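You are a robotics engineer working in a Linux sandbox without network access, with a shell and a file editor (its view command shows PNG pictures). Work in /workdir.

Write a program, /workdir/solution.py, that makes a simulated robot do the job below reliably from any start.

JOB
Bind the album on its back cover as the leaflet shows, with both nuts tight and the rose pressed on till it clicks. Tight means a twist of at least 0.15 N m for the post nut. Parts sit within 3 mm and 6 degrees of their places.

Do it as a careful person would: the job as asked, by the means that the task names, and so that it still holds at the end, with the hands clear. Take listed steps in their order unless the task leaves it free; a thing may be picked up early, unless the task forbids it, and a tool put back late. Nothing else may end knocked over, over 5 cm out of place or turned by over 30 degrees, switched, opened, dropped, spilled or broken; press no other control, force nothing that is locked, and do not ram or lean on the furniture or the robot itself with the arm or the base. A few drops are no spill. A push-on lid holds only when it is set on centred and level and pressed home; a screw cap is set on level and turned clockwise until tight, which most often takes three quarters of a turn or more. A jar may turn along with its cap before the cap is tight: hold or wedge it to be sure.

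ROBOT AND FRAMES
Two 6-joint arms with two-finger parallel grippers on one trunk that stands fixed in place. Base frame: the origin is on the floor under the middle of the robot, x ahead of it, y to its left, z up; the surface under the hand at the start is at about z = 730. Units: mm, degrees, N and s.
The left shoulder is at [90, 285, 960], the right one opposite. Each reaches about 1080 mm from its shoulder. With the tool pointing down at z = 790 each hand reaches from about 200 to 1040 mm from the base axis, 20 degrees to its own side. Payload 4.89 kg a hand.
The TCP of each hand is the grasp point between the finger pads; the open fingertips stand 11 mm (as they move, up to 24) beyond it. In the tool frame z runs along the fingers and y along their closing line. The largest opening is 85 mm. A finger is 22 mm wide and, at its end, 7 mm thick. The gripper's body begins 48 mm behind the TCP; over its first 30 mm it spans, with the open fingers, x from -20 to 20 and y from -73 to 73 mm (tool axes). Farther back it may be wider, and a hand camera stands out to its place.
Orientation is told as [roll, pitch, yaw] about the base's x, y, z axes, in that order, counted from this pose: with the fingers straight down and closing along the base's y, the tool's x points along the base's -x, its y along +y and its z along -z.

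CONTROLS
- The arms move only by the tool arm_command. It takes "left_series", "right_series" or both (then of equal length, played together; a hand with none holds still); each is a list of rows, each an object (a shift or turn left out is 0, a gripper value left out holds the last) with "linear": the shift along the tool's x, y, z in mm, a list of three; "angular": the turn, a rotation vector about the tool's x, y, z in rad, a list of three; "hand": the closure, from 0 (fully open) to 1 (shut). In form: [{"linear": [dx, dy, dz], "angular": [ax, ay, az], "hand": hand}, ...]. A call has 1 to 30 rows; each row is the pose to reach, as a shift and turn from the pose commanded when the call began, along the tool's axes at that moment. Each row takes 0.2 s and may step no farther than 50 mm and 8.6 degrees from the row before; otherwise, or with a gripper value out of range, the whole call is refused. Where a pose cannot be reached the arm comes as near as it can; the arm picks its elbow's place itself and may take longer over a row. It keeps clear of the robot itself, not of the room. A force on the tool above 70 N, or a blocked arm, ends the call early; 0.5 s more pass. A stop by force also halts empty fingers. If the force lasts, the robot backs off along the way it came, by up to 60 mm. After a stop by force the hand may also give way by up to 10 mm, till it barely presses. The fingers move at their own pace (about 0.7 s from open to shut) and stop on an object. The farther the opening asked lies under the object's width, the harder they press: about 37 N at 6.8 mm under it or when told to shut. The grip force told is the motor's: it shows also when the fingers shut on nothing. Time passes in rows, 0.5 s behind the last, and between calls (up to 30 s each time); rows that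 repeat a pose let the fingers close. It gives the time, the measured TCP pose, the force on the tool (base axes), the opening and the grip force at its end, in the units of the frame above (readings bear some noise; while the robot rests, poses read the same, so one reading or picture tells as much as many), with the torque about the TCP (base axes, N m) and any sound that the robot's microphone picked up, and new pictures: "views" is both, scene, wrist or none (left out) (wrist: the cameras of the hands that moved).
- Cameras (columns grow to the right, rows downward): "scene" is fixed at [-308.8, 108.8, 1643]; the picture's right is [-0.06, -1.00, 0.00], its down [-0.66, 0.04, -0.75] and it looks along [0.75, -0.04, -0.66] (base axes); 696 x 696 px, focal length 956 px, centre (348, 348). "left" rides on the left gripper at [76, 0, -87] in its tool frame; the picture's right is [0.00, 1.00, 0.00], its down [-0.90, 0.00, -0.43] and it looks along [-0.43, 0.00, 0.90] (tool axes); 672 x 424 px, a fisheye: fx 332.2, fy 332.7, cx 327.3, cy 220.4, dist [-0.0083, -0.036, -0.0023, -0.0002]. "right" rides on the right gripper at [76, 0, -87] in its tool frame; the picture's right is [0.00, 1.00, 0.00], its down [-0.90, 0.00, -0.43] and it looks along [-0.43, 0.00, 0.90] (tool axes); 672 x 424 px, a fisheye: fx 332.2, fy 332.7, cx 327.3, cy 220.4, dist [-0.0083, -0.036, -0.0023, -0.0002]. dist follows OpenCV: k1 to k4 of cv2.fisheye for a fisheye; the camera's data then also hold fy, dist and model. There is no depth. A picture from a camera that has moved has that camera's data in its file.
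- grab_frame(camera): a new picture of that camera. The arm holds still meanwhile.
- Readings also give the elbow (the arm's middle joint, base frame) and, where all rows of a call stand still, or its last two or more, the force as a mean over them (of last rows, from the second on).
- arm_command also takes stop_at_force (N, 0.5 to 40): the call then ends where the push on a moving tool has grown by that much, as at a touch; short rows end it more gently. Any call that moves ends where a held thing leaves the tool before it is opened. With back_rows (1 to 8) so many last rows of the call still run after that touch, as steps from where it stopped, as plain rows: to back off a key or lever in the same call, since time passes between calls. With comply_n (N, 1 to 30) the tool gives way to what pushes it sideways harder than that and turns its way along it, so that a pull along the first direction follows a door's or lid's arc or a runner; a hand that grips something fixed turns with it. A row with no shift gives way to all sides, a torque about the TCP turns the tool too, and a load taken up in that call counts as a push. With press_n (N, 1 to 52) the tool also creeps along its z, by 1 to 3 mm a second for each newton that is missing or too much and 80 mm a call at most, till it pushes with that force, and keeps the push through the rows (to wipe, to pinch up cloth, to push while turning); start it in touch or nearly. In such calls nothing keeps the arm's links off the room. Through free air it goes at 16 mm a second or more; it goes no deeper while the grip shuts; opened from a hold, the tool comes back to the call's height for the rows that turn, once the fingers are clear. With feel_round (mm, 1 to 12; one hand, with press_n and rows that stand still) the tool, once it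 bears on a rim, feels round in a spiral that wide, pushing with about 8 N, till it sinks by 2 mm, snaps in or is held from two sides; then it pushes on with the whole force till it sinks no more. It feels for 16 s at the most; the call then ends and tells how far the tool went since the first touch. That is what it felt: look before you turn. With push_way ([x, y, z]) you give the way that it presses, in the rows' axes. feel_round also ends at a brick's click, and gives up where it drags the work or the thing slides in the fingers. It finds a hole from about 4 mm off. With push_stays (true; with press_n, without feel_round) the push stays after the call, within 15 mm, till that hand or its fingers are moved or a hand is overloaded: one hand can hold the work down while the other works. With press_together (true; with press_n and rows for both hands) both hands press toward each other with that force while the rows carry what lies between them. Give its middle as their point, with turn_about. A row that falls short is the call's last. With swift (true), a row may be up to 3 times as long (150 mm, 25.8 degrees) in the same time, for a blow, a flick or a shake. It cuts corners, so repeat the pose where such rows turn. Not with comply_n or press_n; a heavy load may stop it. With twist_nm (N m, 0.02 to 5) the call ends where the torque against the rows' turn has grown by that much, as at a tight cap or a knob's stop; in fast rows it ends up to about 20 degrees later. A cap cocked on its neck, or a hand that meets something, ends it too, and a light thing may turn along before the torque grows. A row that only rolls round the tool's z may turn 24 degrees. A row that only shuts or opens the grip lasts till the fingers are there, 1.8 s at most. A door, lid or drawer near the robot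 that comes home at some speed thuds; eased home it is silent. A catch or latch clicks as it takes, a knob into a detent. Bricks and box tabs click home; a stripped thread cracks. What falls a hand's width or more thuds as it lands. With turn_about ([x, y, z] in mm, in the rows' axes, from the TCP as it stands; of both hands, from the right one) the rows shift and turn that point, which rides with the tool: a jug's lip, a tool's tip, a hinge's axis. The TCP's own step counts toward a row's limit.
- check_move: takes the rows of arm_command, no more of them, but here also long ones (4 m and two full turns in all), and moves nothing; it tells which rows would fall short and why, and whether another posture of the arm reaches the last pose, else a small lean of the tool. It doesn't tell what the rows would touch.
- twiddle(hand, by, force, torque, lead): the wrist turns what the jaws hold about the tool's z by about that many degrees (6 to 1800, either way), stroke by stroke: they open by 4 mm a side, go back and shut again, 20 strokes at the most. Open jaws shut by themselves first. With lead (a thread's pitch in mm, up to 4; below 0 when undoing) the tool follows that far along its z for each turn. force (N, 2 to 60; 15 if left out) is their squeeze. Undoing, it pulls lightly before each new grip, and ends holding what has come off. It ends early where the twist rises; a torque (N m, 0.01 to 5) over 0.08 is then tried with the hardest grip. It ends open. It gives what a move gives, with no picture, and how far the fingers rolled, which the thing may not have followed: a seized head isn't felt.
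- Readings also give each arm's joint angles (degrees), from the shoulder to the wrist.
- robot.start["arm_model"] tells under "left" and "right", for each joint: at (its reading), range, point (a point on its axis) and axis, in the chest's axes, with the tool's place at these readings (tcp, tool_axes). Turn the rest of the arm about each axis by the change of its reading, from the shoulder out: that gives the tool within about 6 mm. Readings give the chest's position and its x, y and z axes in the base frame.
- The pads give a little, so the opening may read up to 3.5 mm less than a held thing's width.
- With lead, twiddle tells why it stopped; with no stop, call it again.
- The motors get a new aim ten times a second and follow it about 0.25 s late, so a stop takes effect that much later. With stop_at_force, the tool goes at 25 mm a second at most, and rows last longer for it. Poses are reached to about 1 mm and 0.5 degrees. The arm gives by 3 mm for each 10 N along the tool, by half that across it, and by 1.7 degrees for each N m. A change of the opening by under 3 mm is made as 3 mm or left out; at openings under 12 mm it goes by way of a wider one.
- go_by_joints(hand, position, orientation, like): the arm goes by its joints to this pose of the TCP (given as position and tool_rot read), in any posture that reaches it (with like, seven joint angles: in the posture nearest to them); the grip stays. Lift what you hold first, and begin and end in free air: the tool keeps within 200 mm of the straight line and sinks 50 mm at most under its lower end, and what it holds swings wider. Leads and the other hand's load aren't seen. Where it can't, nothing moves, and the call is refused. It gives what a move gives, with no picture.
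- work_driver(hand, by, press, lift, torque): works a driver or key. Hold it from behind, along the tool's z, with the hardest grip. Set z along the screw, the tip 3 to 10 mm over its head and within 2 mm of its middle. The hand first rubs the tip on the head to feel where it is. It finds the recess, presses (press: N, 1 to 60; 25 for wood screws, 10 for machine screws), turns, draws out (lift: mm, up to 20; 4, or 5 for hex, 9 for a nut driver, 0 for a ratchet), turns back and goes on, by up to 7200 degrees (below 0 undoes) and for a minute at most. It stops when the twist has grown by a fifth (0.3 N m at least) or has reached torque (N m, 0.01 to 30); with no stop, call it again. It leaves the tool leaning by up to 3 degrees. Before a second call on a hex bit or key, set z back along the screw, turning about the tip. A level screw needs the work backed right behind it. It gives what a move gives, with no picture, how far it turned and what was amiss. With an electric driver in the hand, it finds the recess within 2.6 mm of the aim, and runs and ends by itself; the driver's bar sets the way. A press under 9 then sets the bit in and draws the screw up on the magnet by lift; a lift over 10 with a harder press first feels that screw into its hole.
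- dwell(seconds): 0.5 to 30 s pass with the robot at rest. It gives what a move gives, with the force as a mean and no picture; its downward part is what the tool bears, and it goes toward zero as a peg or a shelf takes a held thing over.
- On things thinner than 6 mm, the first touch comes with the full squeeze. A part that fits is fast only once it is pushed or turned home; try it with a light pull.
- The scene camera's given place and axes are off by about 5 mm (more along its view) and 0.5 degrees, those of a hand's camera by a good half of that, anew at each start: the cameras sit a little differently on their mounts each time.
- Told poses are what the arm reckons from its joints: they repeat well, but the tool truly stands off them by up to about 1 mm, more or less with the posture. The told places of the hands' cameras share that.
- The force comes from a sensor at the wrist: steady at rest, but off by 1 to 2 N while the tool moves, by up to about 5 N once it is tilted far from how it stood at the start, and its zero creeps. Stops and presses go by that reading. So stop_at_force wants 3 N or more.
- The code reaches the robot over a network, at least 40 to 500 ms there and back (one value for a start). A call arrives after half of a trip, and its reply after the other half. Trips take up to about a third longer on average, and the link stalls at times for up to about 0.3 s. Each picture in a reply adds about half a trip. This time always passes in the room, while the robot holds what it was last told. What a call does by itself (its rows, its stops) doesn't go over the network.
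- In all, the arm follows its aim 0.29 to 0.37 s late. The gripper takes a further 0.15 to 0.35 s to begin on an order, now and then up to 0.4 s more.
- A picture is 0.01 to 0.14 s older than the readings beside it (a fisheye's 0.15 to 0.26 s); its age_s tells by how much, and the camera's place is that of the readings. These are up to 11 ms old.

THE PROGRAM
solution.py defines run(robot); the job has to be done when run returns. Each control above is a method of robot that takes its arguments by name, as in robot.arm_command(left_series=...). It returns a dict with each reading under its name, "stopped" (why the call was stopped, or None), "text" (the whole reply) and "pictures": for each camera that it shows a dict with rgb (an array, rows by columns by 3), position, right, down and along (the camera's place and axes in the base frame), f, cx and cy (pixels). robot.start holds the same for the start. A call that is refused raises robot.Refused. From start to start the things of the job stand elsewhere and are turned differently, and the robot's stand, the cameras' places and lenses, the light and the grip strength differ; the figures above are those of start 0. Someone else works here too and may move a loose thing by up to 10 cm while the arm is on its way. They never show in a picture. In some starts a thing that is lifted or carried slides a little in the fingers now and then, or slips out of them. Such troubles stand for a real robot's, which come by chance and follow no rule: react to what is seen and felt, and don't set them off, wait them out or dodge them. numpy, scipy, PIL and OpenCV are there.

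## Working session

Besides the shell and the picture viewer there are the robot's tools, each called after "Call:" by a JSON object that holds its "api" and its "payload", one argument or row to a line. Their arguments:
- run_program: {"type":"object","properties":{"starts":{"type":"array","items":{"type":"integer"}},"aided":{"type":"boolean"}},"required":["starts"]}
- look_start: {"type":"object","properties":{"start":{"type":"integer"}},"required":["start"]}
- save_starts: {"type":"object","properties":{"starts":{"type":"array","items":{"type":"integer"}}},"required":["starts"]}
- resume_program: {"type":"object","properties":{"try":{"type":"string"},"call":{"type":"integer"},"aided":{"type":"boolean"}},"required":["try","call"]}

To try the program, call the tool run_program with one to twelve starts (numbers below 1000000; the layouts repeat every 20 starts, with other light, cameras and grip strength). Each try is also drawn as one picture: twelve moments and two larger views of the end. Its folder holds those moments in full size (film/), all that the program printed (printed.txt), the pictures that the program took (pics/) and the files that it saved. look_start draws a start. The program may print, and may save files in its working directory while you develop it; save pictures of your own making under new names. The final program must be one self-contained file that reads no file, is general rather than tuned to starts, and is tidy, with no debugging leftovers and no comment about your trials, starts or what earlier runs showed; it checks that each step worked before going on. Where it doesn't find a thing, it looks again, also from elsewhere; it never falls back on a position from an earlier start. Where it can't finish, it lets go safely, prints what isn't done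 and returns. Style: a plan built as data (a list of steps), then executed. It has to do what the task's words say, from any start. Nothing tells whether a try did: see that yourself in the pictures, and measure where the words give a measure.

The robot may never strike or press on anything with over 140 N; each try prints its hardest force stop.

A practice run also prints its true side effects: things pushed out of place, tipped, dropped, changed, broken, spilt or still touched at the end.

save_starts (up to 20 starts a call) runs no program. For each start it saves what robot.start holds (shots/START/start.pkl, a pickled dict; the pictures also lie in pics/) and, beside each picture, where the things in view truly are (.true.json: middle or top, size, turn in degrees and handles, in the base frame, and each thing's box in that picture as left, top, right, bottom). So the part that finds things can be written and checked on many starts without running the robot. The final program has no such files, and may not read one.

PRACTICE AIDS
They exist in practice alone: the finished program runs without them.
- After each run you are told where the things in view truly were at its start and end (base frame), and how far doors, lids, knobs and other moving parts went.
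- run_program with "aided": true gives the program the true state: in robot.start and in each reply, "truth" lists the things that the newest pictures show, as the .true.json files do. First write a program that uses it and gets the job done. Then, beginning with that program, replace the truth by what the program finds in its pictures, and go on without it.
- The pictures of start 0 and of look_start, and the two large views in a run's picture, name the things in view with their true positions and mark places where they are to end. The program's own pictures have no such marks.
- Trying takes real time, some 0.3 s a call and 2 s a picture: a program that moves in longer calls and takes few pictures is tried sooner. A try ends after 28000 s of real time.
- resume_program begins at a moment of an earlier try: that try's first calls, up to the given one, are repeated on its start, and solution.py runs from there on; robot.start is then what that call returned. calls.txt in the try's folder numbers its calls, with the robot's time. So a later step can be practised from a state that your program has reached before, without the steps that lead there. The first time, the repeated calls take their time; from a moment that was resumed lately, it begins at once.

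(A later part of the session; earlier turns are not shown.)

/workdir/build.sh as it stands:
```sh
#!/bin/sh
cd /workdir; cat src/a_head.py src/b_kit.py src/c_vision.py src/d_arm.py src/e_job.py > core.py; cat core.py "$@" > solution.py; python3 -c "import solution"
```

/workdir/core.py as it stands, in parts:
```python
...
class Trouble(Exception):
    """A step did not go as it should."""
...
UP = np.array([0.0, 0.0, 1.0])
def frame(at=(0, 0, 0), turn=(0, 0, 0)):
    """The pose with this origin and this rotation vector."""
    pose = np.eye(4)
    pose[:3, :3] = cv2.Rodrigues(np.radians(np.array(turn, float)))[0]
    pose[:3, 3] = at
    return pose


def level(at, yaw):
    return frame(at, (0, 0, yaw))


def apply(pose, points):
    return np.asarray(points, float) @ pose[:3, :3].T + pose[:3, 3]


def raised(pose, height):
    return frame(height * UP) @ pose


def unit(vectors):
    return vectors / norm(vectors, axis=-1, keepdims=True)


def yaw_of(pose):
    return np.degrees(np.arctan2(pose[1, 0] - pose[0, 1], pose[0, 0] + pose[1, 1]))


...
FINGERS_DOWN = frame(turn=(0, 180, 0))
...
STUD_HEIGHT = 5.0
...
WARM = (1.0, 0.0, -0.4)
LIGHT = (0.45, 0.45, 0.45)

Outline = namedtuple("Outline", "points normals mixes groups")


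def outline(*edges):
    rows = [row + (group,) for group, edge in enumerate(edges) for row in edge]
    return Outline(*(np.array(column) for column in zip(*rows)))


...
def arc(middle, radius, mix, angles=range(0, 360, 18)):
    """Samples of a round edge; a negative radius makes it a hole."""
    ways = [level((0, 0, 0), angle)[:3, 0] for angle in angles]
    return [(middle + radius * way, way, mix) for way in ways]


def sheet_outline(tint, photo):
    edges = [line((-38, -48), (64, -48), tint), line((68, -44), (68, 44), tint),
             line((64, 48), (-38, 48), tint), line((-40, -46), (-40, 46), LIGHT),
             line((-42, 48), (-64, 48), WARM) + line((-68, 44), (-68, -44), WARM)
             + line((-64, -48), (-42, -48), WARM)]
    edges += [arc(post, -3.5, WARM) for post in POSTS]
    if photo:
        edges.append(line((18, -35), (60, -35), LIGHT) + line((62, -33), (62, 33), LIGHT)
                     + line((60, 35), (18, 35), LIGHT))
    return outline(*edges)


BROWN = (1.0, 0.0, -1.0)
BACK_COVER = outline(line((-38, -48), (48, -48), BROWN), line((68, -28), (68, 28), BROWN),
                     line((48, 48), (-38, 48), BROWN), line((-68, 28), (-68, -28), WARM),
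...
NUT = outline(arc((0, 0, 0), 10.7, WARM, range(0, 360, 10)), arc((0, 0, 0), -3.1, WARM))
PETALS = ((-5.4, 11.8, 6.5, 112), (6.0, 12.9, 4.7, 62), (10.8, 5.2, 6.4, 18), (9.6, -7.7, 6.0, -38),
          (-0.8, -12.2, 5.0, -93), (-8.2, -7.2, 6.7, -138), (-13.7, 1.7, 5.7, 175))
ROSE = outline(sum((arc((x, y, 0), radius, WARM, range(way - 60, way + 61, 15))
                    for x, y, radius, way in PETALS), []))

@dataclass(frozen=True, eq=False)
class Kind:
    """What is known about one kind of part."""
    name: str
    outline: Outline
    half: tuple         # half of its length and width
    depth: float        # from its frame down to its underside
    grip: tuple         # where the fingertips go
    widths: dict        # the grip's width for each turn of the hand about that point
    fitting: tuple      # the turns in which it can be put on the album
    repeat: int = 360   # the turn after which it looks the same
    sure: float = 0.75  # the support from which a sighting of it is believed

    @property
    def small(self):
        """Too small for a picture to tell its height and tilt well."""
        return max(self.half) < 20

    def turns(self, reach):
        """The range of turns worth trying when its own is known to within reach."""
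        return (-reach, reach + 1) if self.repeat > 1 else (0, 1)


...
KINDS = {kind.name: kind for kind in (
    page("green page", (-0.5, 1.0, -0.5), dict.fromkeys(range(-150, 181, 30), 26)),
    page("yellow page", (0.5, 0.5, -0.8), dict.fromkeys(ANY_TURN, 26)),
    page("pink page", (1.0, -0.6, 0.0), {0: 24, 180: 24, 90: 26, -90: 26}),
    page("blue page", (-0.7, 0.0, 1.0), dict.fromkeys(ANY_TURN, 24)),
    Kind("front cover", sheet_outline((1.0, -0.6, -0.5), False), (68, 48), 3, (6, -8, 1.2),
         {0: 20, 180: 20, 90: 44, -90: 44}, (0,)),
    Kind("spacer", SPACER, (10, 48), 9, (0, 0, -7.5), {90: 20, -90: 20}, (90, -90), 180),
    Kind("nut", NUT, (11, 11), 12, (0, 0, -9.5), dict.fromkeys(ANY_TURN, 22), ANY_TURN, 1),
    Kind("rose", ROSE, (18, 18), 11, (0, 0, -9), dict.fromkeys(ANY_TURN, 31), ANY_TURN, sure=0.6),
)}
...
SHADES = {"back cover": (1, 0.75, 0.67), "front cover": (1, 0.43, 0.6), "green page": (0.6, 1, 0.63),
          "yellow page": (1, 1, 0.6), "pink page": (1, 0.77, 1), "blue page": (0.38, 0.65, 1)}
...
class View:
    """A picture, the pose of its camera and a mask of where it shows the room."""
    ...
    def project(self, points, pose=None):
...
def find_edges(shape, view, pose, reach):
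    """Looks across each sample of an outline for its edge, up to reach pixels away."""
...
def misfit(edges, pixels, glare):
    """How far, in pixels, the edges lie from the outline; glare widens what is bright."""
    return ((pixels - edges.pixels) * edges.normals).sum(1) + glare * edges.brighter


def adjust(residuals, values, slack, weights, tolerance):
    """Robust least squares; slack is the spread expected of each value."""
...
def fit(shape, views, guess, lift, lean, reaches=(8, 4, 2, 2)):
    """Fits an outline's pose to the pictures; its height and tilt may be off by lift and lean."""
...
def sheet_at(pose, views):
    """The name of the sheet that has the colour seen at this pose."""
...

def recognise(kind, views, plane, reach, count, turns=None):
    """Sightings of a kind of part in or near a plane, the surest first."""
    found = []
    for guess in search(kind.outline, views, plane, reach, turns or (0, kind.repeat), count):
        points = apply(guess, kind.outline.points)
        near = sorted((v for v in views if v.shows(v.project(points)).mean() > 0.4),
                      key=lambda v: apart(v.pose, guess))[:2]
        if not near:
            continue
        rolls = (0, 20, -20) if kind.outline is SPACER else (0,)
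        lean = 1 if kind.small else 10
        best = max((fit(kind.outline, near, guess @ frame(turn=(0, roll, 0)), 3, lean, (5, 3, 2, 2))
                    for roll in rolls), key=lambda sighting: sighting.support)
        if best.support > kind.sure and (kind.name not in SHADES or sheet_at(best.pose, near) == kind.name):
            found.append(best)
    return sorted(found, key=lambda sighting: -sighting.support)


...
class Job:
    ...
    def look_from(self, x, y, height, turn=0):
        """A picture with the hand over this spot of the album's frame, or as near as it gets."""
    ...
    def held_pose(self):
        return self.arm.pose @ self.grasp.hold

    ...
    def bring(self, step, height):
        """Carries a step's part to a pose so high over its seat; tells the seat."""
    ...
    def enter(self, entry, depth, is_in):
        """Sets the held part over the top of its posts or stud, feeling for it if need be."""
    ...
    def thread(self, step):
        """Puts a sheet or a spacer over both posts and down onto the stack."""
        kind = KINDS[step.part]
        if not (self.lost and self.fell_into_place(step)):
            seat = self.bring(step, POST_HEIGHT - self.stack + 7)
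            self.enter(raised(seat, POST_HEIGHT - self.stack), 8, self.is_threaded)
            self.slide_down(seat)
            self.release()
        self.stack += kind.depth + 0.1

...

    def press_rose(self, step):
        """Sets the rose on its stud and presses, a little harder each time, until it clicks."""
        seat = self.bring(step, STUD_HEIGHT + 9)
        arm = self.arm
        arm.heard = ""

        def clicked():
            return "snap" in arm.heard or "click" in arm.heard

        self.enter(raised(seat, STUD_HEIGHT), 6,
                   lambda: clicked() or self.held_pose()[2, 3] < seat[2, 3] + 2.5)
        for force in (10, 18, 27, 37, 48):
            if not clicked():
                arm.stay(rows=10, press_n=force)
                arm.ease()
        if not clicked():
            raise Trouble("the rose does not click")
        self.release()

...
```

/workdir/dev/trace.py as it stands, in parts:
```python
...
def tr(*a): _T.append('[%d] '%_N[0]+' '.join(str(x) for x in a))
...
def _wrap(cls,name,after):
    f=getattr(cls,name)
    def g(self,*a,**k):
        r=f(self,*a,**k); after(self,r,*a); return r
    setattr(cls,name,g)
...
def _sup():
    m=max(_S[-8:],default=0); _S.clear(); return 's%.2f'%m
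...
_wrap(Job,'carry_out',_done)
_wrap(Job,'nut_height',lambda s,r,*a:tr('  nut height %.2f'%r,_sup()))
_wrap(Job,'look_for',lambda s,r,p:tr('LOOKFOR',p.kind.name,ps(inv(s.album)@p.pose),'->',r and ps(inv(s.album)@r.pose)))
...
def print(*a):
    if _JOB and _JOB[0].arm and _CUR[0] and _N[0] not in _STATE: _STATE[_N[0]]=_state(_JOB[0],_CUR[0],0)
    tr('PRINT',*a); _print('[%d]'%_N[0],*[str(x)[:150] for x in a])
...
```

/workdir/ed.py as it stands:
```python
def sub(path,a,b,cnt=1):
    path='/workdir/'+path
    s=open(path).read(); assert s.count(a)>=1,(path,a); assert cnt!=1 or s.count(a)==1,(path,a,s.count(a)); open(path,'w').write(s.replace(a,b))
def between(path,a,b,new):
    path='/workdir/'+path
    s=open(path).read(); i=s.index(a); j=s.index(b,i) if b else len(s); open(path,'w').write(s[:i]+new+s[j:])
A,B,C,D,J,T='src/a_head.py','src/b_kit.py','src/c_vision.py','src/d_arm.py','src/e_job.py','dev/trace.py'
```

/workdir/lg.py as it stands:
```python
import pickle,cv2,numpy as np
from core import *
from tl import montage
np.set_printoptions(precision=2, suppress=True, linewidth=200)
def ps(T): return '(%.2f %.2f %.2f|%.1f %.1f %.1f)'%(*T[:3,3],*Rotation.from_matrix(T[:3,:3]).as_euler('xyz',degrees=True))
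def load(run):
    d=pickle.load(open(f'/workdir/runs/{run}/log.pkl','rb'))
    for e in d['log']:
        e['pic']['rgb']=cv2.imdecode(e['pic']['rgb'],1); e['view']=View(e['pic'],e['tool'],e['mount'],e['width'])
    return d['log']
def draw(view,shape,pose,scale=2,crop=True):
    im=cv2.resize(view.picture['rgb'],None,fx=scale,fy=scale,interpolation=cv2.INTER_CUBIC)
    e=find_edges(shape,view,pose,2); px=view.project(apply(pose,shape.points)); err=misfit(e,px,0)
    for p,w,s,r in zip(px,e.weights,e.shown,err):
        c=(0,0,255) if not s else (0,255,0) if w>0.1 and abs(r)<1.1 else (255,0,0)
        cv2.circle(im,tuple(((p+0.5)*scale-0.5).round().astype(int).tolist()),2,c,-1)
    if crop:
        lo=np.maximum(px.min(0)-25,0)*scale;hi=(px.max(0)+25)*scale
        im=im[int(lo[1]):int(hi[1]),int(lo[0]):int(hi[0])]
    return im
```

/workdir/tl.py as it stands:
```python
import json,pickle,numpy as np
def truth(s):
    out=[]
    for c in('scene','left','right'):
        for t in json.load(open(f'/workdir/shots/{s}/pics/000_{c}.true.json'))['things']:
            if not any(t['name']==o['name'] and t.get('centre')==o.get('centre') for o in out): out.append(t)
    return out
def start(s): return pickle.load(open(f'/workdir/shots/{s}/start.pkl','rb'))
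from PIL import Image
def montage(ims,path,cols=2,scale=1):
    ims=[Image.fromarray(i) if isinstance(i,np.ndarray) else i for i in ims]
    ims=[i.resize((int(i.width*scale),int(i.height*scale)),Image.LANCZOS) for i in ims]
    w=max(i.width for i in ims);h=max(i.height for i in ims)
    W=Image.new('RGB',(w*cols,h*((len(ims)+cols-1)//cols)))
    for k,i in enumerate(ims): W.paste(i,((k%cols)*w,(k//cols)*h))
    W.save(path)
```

Call:
{"api": "resume_program", "payload": {
  "try": "011_start0",
  "call": 371,
  "aided": true
}}

```text
start 0: the program ran to its end; ended at 1092 s after 113 calls; force stops 0; side effects: none; picture: runs/012_start0/film.png
truly, at the start (base frame, mm): green album page middle [593.0, 335.0, 742.0], turned 79.0 degrees; spine spacer middle [665.0, 146.0, 740.0], turned 36.0 degrees; yellow album page middle [912.0, -226.0, 742.0], turned -49.0 degrees; spine spacer middle [878.0, 4.0, 740.0], turned -139.0 degrees; pink album page middle [1039.0, -155.0, 742.0], turned 137.0 degrees; spine spacer middle [594.0, 57.0, 740.0], turned -48.0 degrees; blue album page middle [523.0, 163.0, 742.0], turned -48.0 degrees; spine spacer middle [806.0, -156.0, 740.0], turned -39.0 degrees; front cover middle [662.0, -79.0, 742.0], turned -24.0 degrees; post nut middle [683.0, 247.0, 742.0], turned 51.0 degrees; post nut middle [404.0, 153.0, 742.0], turned -93.0 degrees; cover rose middle [795.0, -265.0, 745.0], turned 76.0 degrees; album project board middle [742.0, -7.0, 735.0], turned -45.0 degrees; back cover middle [764.0, 14.0, 767.0], turned -45.0 degrees
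truly, at the end (base frame, mm): green album page middle [764.0, 15.0, 746.0], turned -45.0 degrees; spine spacer middle [723.0, 55.0, 747.0], turned 135.0 degrees; yellow album page middle [764.0, 15.0, 757.0], turned -45.0 degrees; spine spacer middle [724.0, 54.0, 781.0], turned 135.0 degrees; pink album page middle [764.0, 15.0, 768.0], turned -45.0 degrees; spine spacer middle [724.0, 54.0, 758.0], turned -45.0 degrees; blue album page middle [765.0, 15.0, 780.0], turned -44.0 degrees; spine spacer middle [724.0, 55.0, 770.0], turned -45.0 degrees; front cover middle [764.0, 15.0, 792.0], turned -45.0 degrees; post nut middle [702.0, 33.0, 795.0], turned -8.0 degrees; post nut middle [746.0, 76.0, 795.0], turned -137.0 degrees; cover rose middle [796.0, -265.0, 745.0], turned 77.0 degrees; album project board middle [742.0, -7.0, 735.0], turned -45.0 degrees; back cover middle [764.0, 14.0, 767.0], turned -45.0 degrees; folded yellow t-shirt middle [1138.0, -353.0, 761.0], turned -44.0 degrees; folded yellow t-shirt middle [1142.0, -343.0, 740.0], turned -46.0 degrees
```

```bash
cd /workdir && cat runs/012_start0/trace.txt | cut -c1-260; python3 - <<'E'
from lg import *
L=load('012_start0')
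P=level((795.6,-265.1,747.5),76.7)
ims=[draw(e['view'],ROSE,P,2) for e in L[5:]]
montage(ims[0:16:2]+ims[16::4],'v/a.png',4)
E
```

```text
[374] [([701.0, 33.0, 795.0], -5.0, 0), ([745.0, 77.0, 795.0], -136.0, 0)] [ 0.16 -0.06  0.02] [ -0.1   0.  -20.8]
[376] 0 [ -0.1  -0.1 -21.5] [ 0.03 -0.11  0.2 ] [([702.0, 33.0, 795.0], -6.0, 0), ([746.0, 76.0, 795.0], -136.0, 0)]
[378] 1 [ -0.1  -0.1 -22.3] [ 0.15 -0.03  0.25] [([702.0, 33.0, 795.0], -6.0, 0), ([746.0, 76.0, 795.0], -137.0, 0)]
[380] 2 [ -0.1   0.  -23. ] [ 0.11 -0.1   0.24] [([702.0, 33.0, 795.0], -6.0, 0), ([746.0, 76.0, 795.0], -137.0, 0)]
[382] 3 [  0.    0.  -23.7] [ 0.08 -0.03  0.27] [([702.0, 33.0, 795.0], -7.0, 0), ([746.0, 76.0, 795.0], -137.0, 0)]
[384] 4 [  0.    0.  -24.4] [ 0.11 -0.02  0.27] [([702.0, 33.0, 795.0], -7.0, 0), ([746.0, 76.0, 795.0], -137.0, 0)]
[386] 5 [  0.    0.  -25.1] [ 0.06 -0.05  0.3 ] [([702.0, 33.0, 795.0], -7.0, 0), ([746.0, 76.0, 795.0], -137.0, 0)]
[388] 6 [  0.   0. -26.] [ 0.03 -0.07  0.31] [([702.0, 33.0, 795.0], -8.0, 0), ([746.0, 76.0, 795.0], -137.0, 0)]
[390] 7 [  0.1   0.1 -26.7] [ 0.05 -0.07  0.29] [([702.0, 33.0, 795.0], -8.0, 0), ([746.0, 76.0, 795.0], -137.0, 0)]
[394] CHOOSE rose right direct (0.00 0.00 -15.00|0.0 0.0 75.0)
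[396]   follow True (795.33 -264.98 747.90|-0.0 -0.0 76.2) s0.87
[401] GRIP (795.70 -265.50 763.40|179.8 -0.2 -178.3) 29.5 [([796.0, -266.0, 745.0], 76.0, 1)]
[407] GRIP (795.10 -264.90 762.50|179.9 0.2 91.6) 29.5 [([795.0, -266.0, 745.0], 76.0, 0)]
[413] GRIP (795.70 -265.00 762.80|179.9 -0.3 -178.4) 29.5 [([795.0, -265.0, 745.0], 76.0, 0)]
[419] GRIP (795.60 -264.80 763.10|180.0 0.3 91.8) 29.5 [([796.0, -265.0, 745.0], 77.0, 0)]
[484] END [([796.0, -265.0, 745.0], 77.0, 0)]
[484] cpu 1.5903219159999997
```

View /workdir/v/a.png

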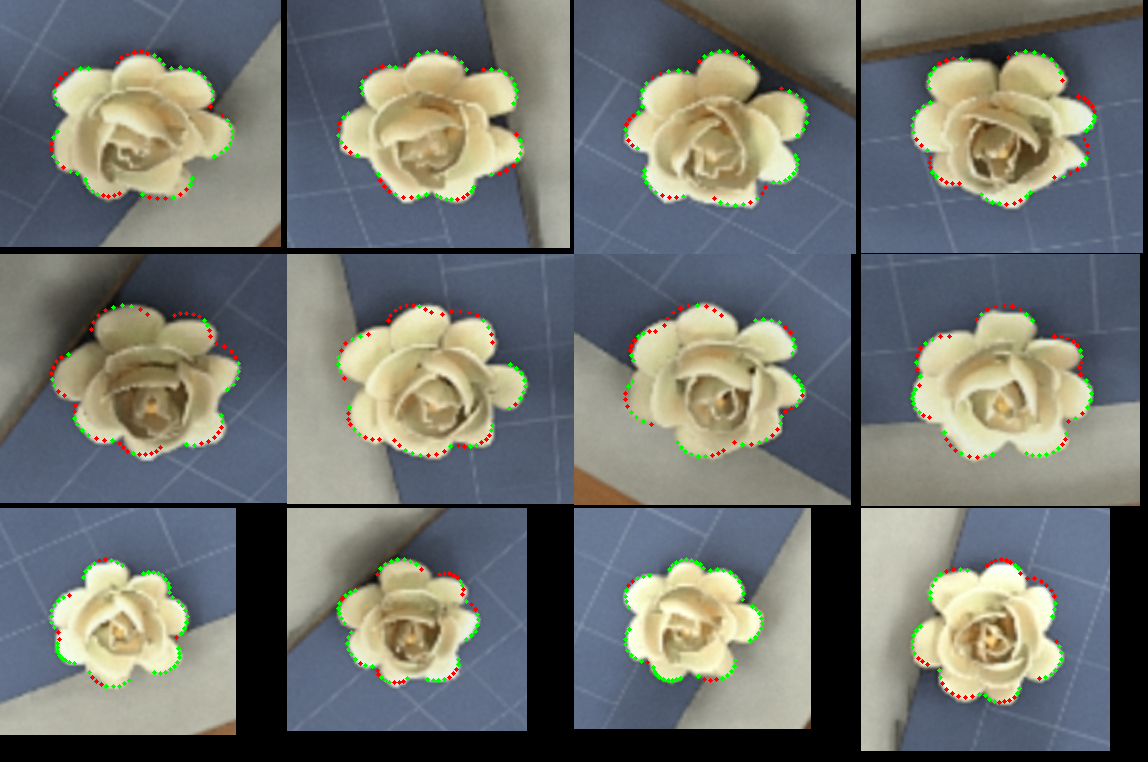

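```bash
cd /workdir && cat > dev/t5.py <<'E'
import sys; sys.path[:0]=['.']
from lg import *
import core
L=load('012_start0'); V=[e['view'] for e in L[5:]]
P=level((795.6,-265.1,747.4),76.6)
MIX=(0.5,0.7,-0.5)
def petal(a,t,b,mix=MIX):
    a,t,b=np.array([a,t,b],float); c=a+b-t; u=t-c; v=(b-a)/3**.5
    return [(c+u*np.cos(k)+v*np.sin(k),unit(np.cross(v*np.cos(k)-u*np.sin(k),UP)),mix) for k in np.radians(np.arange(-60,61,12))]
x0=np.array([[(x+r*np.cos(np.radians(w+d)),y+r*np.sin(np.radians(w+d)),0) for d in(-60,0,60)] for x,y,r,w in PETALS])
def model(x): return outline(sum((petal(*q) for q in x0+x[:63].reshape(7,3,3)),[]))
n=len(V); x=np.zeros(63+2*n)
def poses(x): return [(P@frame((*x[63+2*i:65+2*i],0)),v) for i,v in enumerate(V)]
for reach in (6,4,3,3,2,2):
    o=model(x);E=[find_edges(o,v,Q,reach) for Q,v in poses(x)]
    def res(x):
        o=model(x);return np.concatenate([misfit(e,v.project(apply(Q,o.points)),0) for e,(Q,v) in zip(E,poses(x))])
    x=adjust(res,x,np.r_[[.7]*63,[.1]*2*n],np.concatenate([e.weights for e in E]),reach/2)
print((abs(res(x))<1.1).reshape(n,7,-1).mean(0))
print([[tuple(float(c) for c in p) for p in q] for q in (x0+x[:63].reshape(7,3,3)).round(1)])
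new=model(x)
for name,o in (('old',ROSE),('new',new)):
    R=[]
    for e in L[5:21]:
        v=View(e['pic'],e['tool']@frame((0,0,6)),inv(frame((0,0,6)))@e['mount'],29.3)
        s=fit(o,[v],P@level((.8,-.8,0),2),.1,.3); R.append([*((inv(v.tool)@s.pose)[:2,3]-(inv(v.tool)@P)[:2,3]),yaw_of(inv(P)@s.pose),s.support])
    R=np.array(R); print(name,R.mean(0),R.std(0),R.min(0),R.max(0))
    for e in L[1:5]:
        s=fit(o,[e['view']],P,.1,.3); print('  grip',ps(FINGERS_DOWN@inv(e['tool'])@s.pose),'%.2f'%s.support)
    for e in [e for e in load('011_start0')+load('010_start0') if e['held']=='rose' and e['n'] not in(386,389)][:9]:
        s=fit(o,[e['view']],e['tool']@e['hold'],.1,.3); print('  ',e['n'],ps(FINGERS_DOWN@inv(e['tool'])@s.pose),'%.2f'%s.support)
    print(np.array([fit(o,[View(p,t,m)],raised(Q,2),3,1,(5,3,2,2)).support for Q,p,t,m in pickle.load(open('dev/rose.pkl','rb'))]))
E
python3 dev/t5.py
```

```text
[[0.97 1.   0.9  0.71 0.94 1.   1.   1.   0.94 1.   0.97]
 [1.   1.   1.   1.   1.   1.   1.   1.   1.   1.   1.  ]
 [0.74 0.87 0.87 0.87 0.97 1.   1.   1.   1.   0.97 0.81]
 [0.29 1.   1.   1.   1.   1.   1.   1.   1.   1.   1.  ]
 [0.97 1.   1.   1.   1.   1.   1.   1.   1.   1.   0.97]
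 [0.94 1.   1.   1.   1.   1.   1.   1.   1.   1.   1.  ]
 [1.   1.   1.   1.   1.   1.   1.   1.   1.   1.   1.  ]]
[[(0.0, 17.0, -1.5), (-8.5, 17.3, 0.4), (-11.1, 12.0, 0.1)], [(11.6, 13.5, -1.1), (8.2, 16.7, 1.2), (3.7, 16.6, 1.7)], [(15.9, 0.6, -1.7), (16.6, 7.3, 1.0), (12.6, 9.5, 2.0)], [(8.6, -14.2, 0.0), (14.7, -10.7, 1.6), (15.2, -6.6, 0.5)], [(-4.9, -14.0, -1.0), (-0.6, -17.2, 1.4), (3.2, -14.9, 1.1)], [(-14.8, -7.0, 0.6), (-13.0, -11.7, 0.8), (-9.0, -14.0, 1.1)], [(-16.2, 6.8, 0.4), (-19.2, 1.7, 0.5), (-17.7, -2.6, 1.2)]]
old [-0.6   0.53 -0.44  0.74] [0.18 0.36 1.41 0.09] [-0.94  0.16 -4.16  0.58] [-0.26  1.15  1.15  0.87]
  grip (0.55 0.22 -15.99|-0.5 0.1 77.7) 0.58
  grip (0.70 0.77 -15.09|0.1 0.0 162.5) 0.62
  grip (0.19 0.31 -15.40|-0.4 -0.0 78.1) 0.59
  grip (0.42 0.90 -15.69|0.2 -0.1 162.5) 0.65
   381 (-0.28 0.87 -15.27|-0.3 0.1 75.0) 0.65
   383 (-0.44 0.78 -15.25|-0.5 0.1 75.7) 0.58
   403 (-0.23 0.90 -14.36|-0.1 0.1 74.4) 0.61
   405 (-0.79 0.73 -14.35|-0.2 0.0 73.9) 0.62
   409 (-0.70 0.79 -14.32|-0.6 0.1 75.8) 0.66
   368 (-0.37 1.00 -15.07|0.0 0.3 75.4) 0.64
   370 (-0.50 0.46 -15.05|-0.3 0.6 74.0) 0.63
   377 (-0.58 0.82 -14.98|-0.6 1.0 75.3) 0.64
   380 (-0.59 0.94 -14.97|-0.7 1.1 75.7) 0.67Traceback (most recent call last):
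  File "/workdir/dev/t5.py", line 32, in <module>
    print(np.array([fit(o,[View(p,t,m)],raised(Q,2),3,1,(5,3,2,2)).support for Q,p,t,m in pickle.load(open('dev/rose.pkl','rb'))]))
                           ~~~~^^^^^^^
  File "/workdir/core.py", line 212, in __init__
    for hull in finger_hulls(width):
                ~~~~~~~~~~~~^^^^^^^
  File "/workdir/core.py", line 191, in finger_hulls
    pad = width / 2
          ~~~~~~^~~
TypeError: unsupported operand type(s) for /: 'NoneType' and 'int'
```

```bash
cd /workdir && sed -i 's/View(p,t,m)/View(p,t,m,85)/' dev/t5.py && python3 dev/t5.py | tail -19
```

```text
   370 (-0.50 0.46 -15.05|-0.3 0.6 74.0) 0.63
   377 (-0.58 0.82 -14.98|-0.6 1.0 75.3) 0.64
   380 (-0.59 0.94 -14.97|-0.7 1.1 75.7) 0.67
[0.87 0.79 0.92 0.92 0.9  0.84 0.9  0.86 0.81 0.9  0.87 0.89 0.89 0.9  0.81 0.97 0.86 0.92 0.84 0.86 0.9  0.94 0.89 0.94 0.92 0.94 0.89]
new [-0.04  0.23 -0.01  0.94] [0.08 0.08 0.27 0.04] [-0.25  0.07 -0.49  0.87] [0.11 0.34 0.51 1.  ]
  grip (-0.28 -0.01 -16.01|-0.3 0.3 74.6) 0.98
  grip (0.49 0.28 -15.12|0.4 -0.0 164.3) 0.95
  grip (-0.78 -0.02 -15.41|-0.3 0.0 74.9) 0.98
  grip (0.09 0.31 -15.71|0.2 -0.2 164.5) 0.95
   381 (-0.51 0.10 -15.34|0.2 0.5 74.5) 0.95
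   383 (-0.74 0.00 -15.32|-0.0 0.2 75.1) 0.98
   403 (-0.52 0.15 -14.43|0.5 0.2 73.8) 0.95
   405 (-0.94 0.01 -14.41|0.3 0.3 74.8) 0.95
   409 (-1.00 0.05 -14.40|0.3 0.2 74.6) 0.93
   368 (-0.66 0.21 -15.18|1.0 0.4 74.1) 0.98
   370 (-0.89 0.06 -15.14|0.5 0.6 74.8) 1.00
   377 (-0.95 0.10 -15.07|0.3 0.9 74.9) 0.98
   380 (-0.94 0.12 -15.06|0.2 1.1 74.8) 0.98
[0.99 0.96 0.99 0.96 1.   0.99 0.99 0.96 1.   0.97 0.96 0.99 0.96 0.96 0.94 1.   0.96 1.   0.97 0.97 1.   1.   0.97 0.97 0.95 0.99 0.96]
```

```bash
cd /workdir && python3 - <<'E'
from ed import *
between(B,'PETALS = (','\n\n@dataclass','''ROSE = outline(petal((0.0, 17.0, -1.5), (-8.5, 17.3, 0.4), (-11.1, 12.0, 0.1))
               + petal((11.6, 13.5, -1.1), (8.2, 16.7, 1.2), (3.7, 16.6, 1.7))
               + petal((15.9, 0.6, -1.7), (16.6, 7.3, 1.0), (12.6, 9.5, 2.0))
               + petal((8.6, -14.2, 0.0), (14.7, -10.7, 1.6), (15.2, -6.6, 0.5))
               + petal((-4.9, -14.0, -1.0), (-0.6, -17.2, 1.4), (3.2, -14.9, 1.1))
               + petal((-14.8, -7.0, 0.6), (-13.0, -11.7, 0.8), (-9.0, -14.0, 1.1))
               + petal((-16.2, 6.8, 0.4), (-19.2, 1.7, 0.5), (-17.7, -2.6, 1.2)))
''')
sub(B,'def sheet_outline(','''def petal(start, tip, end):
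    """Samples of a third of an ellipse through three points of a petal's rim."""
    middle = np.add(start, end) - tip
    axes = np.array([tip - middle, np.subtract(end, start) / np.sqrt(3), UP])
    return [(middle + way @ axes, unit(np.cross(np.cross(UP, way) @ axes, UP)), mix)
            for _, way, mix in arc(middle, 1, CREAM, range(-60, 61, 12))]


def sheet_outline(''')
sub(B,"LIGHT = (0.45, 0.45, 0.45)\n","LIGHT = (0.45, 0.45, 0.45)\nCREAM = (0.5, 0.7, -0.5)\nBROWN = (1.0, 0.0, -1.0)\n")
sub(B,"BROWN = (1.0, 0.0, -1.0)\nBACK","BACK")
sub(B,"    sure: float = 0.75  # the support from which a sighting of it is believed\n","    guises: tuple = ()  # rotations that a first match of its outline may overlook\n")
sub(B,"(90, -90), 180),","(90, -90), 180,\n         guises=((0, 20, 0), (0, -20, 0))),")
sub(B,"ANY_TURN, sure=0.6),","ANY_TURN,\n         guises=tuple((0, 0, 360 * k / 7) for k in range(1, 7))),")
between(C,"        rolls = (0, 20","            found.append(best)",'''        lean = 1 if kind.small else 10
        best = max((fit(kind.outline, near, guess @ frame(turn=turn), 3, lean, (5, 3, 2, 2))
                    for turn in ((0, 0, 0),) + kind.guises), key=lambda sighting: sighting.support)
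        if best.support > 0.75 and (kind.name not in SHADES or sheet_at(best.pose, near) == kind.name):
''')
sub(J,'''        seat = self.bring(step, STUD_HEIGHT + 9)
''','''        stud = apply(inv(self.album) @ self.front_cover(), (*step.spot, 0))
        seat = self.bring(step._replace(spot=stud[:2]), STUD_HEIGHT + 9)
''')
sub(J,'''        self.enter(raised(seat, STUD_HEIGHT), 6,
                   lambda: clicked() or self.held_pose()[2, 3] < seat[2, 3] + 2.5)
''','''        self.enter(raised(seat, STUD_HEIGHT), 6,
                   lambda: clicked() or norm(self.held_pose()[:3, 3] - seat[:3, 3]) < 3.5)
''')
sub(J,'''    def press_rose(''','''    def front_cover(self):
        """The pose of the front cover on the stack, where its holes give it some play."""
        seat = raised(self.album, self.stack)
        views = [self.look_from(x, 0, self.stack + 95) for x in (25, 80)]
        found = recognise(KINDS["front cover"], views, seat, (6, 6), 1, (-4, 5), sure=0.42)
        if not found:
            raise Trouble("the front cover is not seen on the stack")
        return found[0].pose

    def press_rose(''')
sub(C,"def recognise(kind, views, plane, reach, count, turns=None):","def recognise(kind, views, plane, reach, count, turns=None, sure=0.75):")
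sub(C,"if best.support > 0.75 and (kind","if best.support > sure and (kind")
sub(J,"self.stack += kind.depth + 0.1","self.stack += kind.depth + 0.15")
sub(T,"_wrap(Job,'nut_height'","_wrap(Job,'front_cover',lambda s,r:tr('  cover',ps(inv(s.album)@r),_sup(),s.stack))\n_wrap(Job,'nut_height'")
E
./build.sh dev/trace.py
```

```text
(no output)
```

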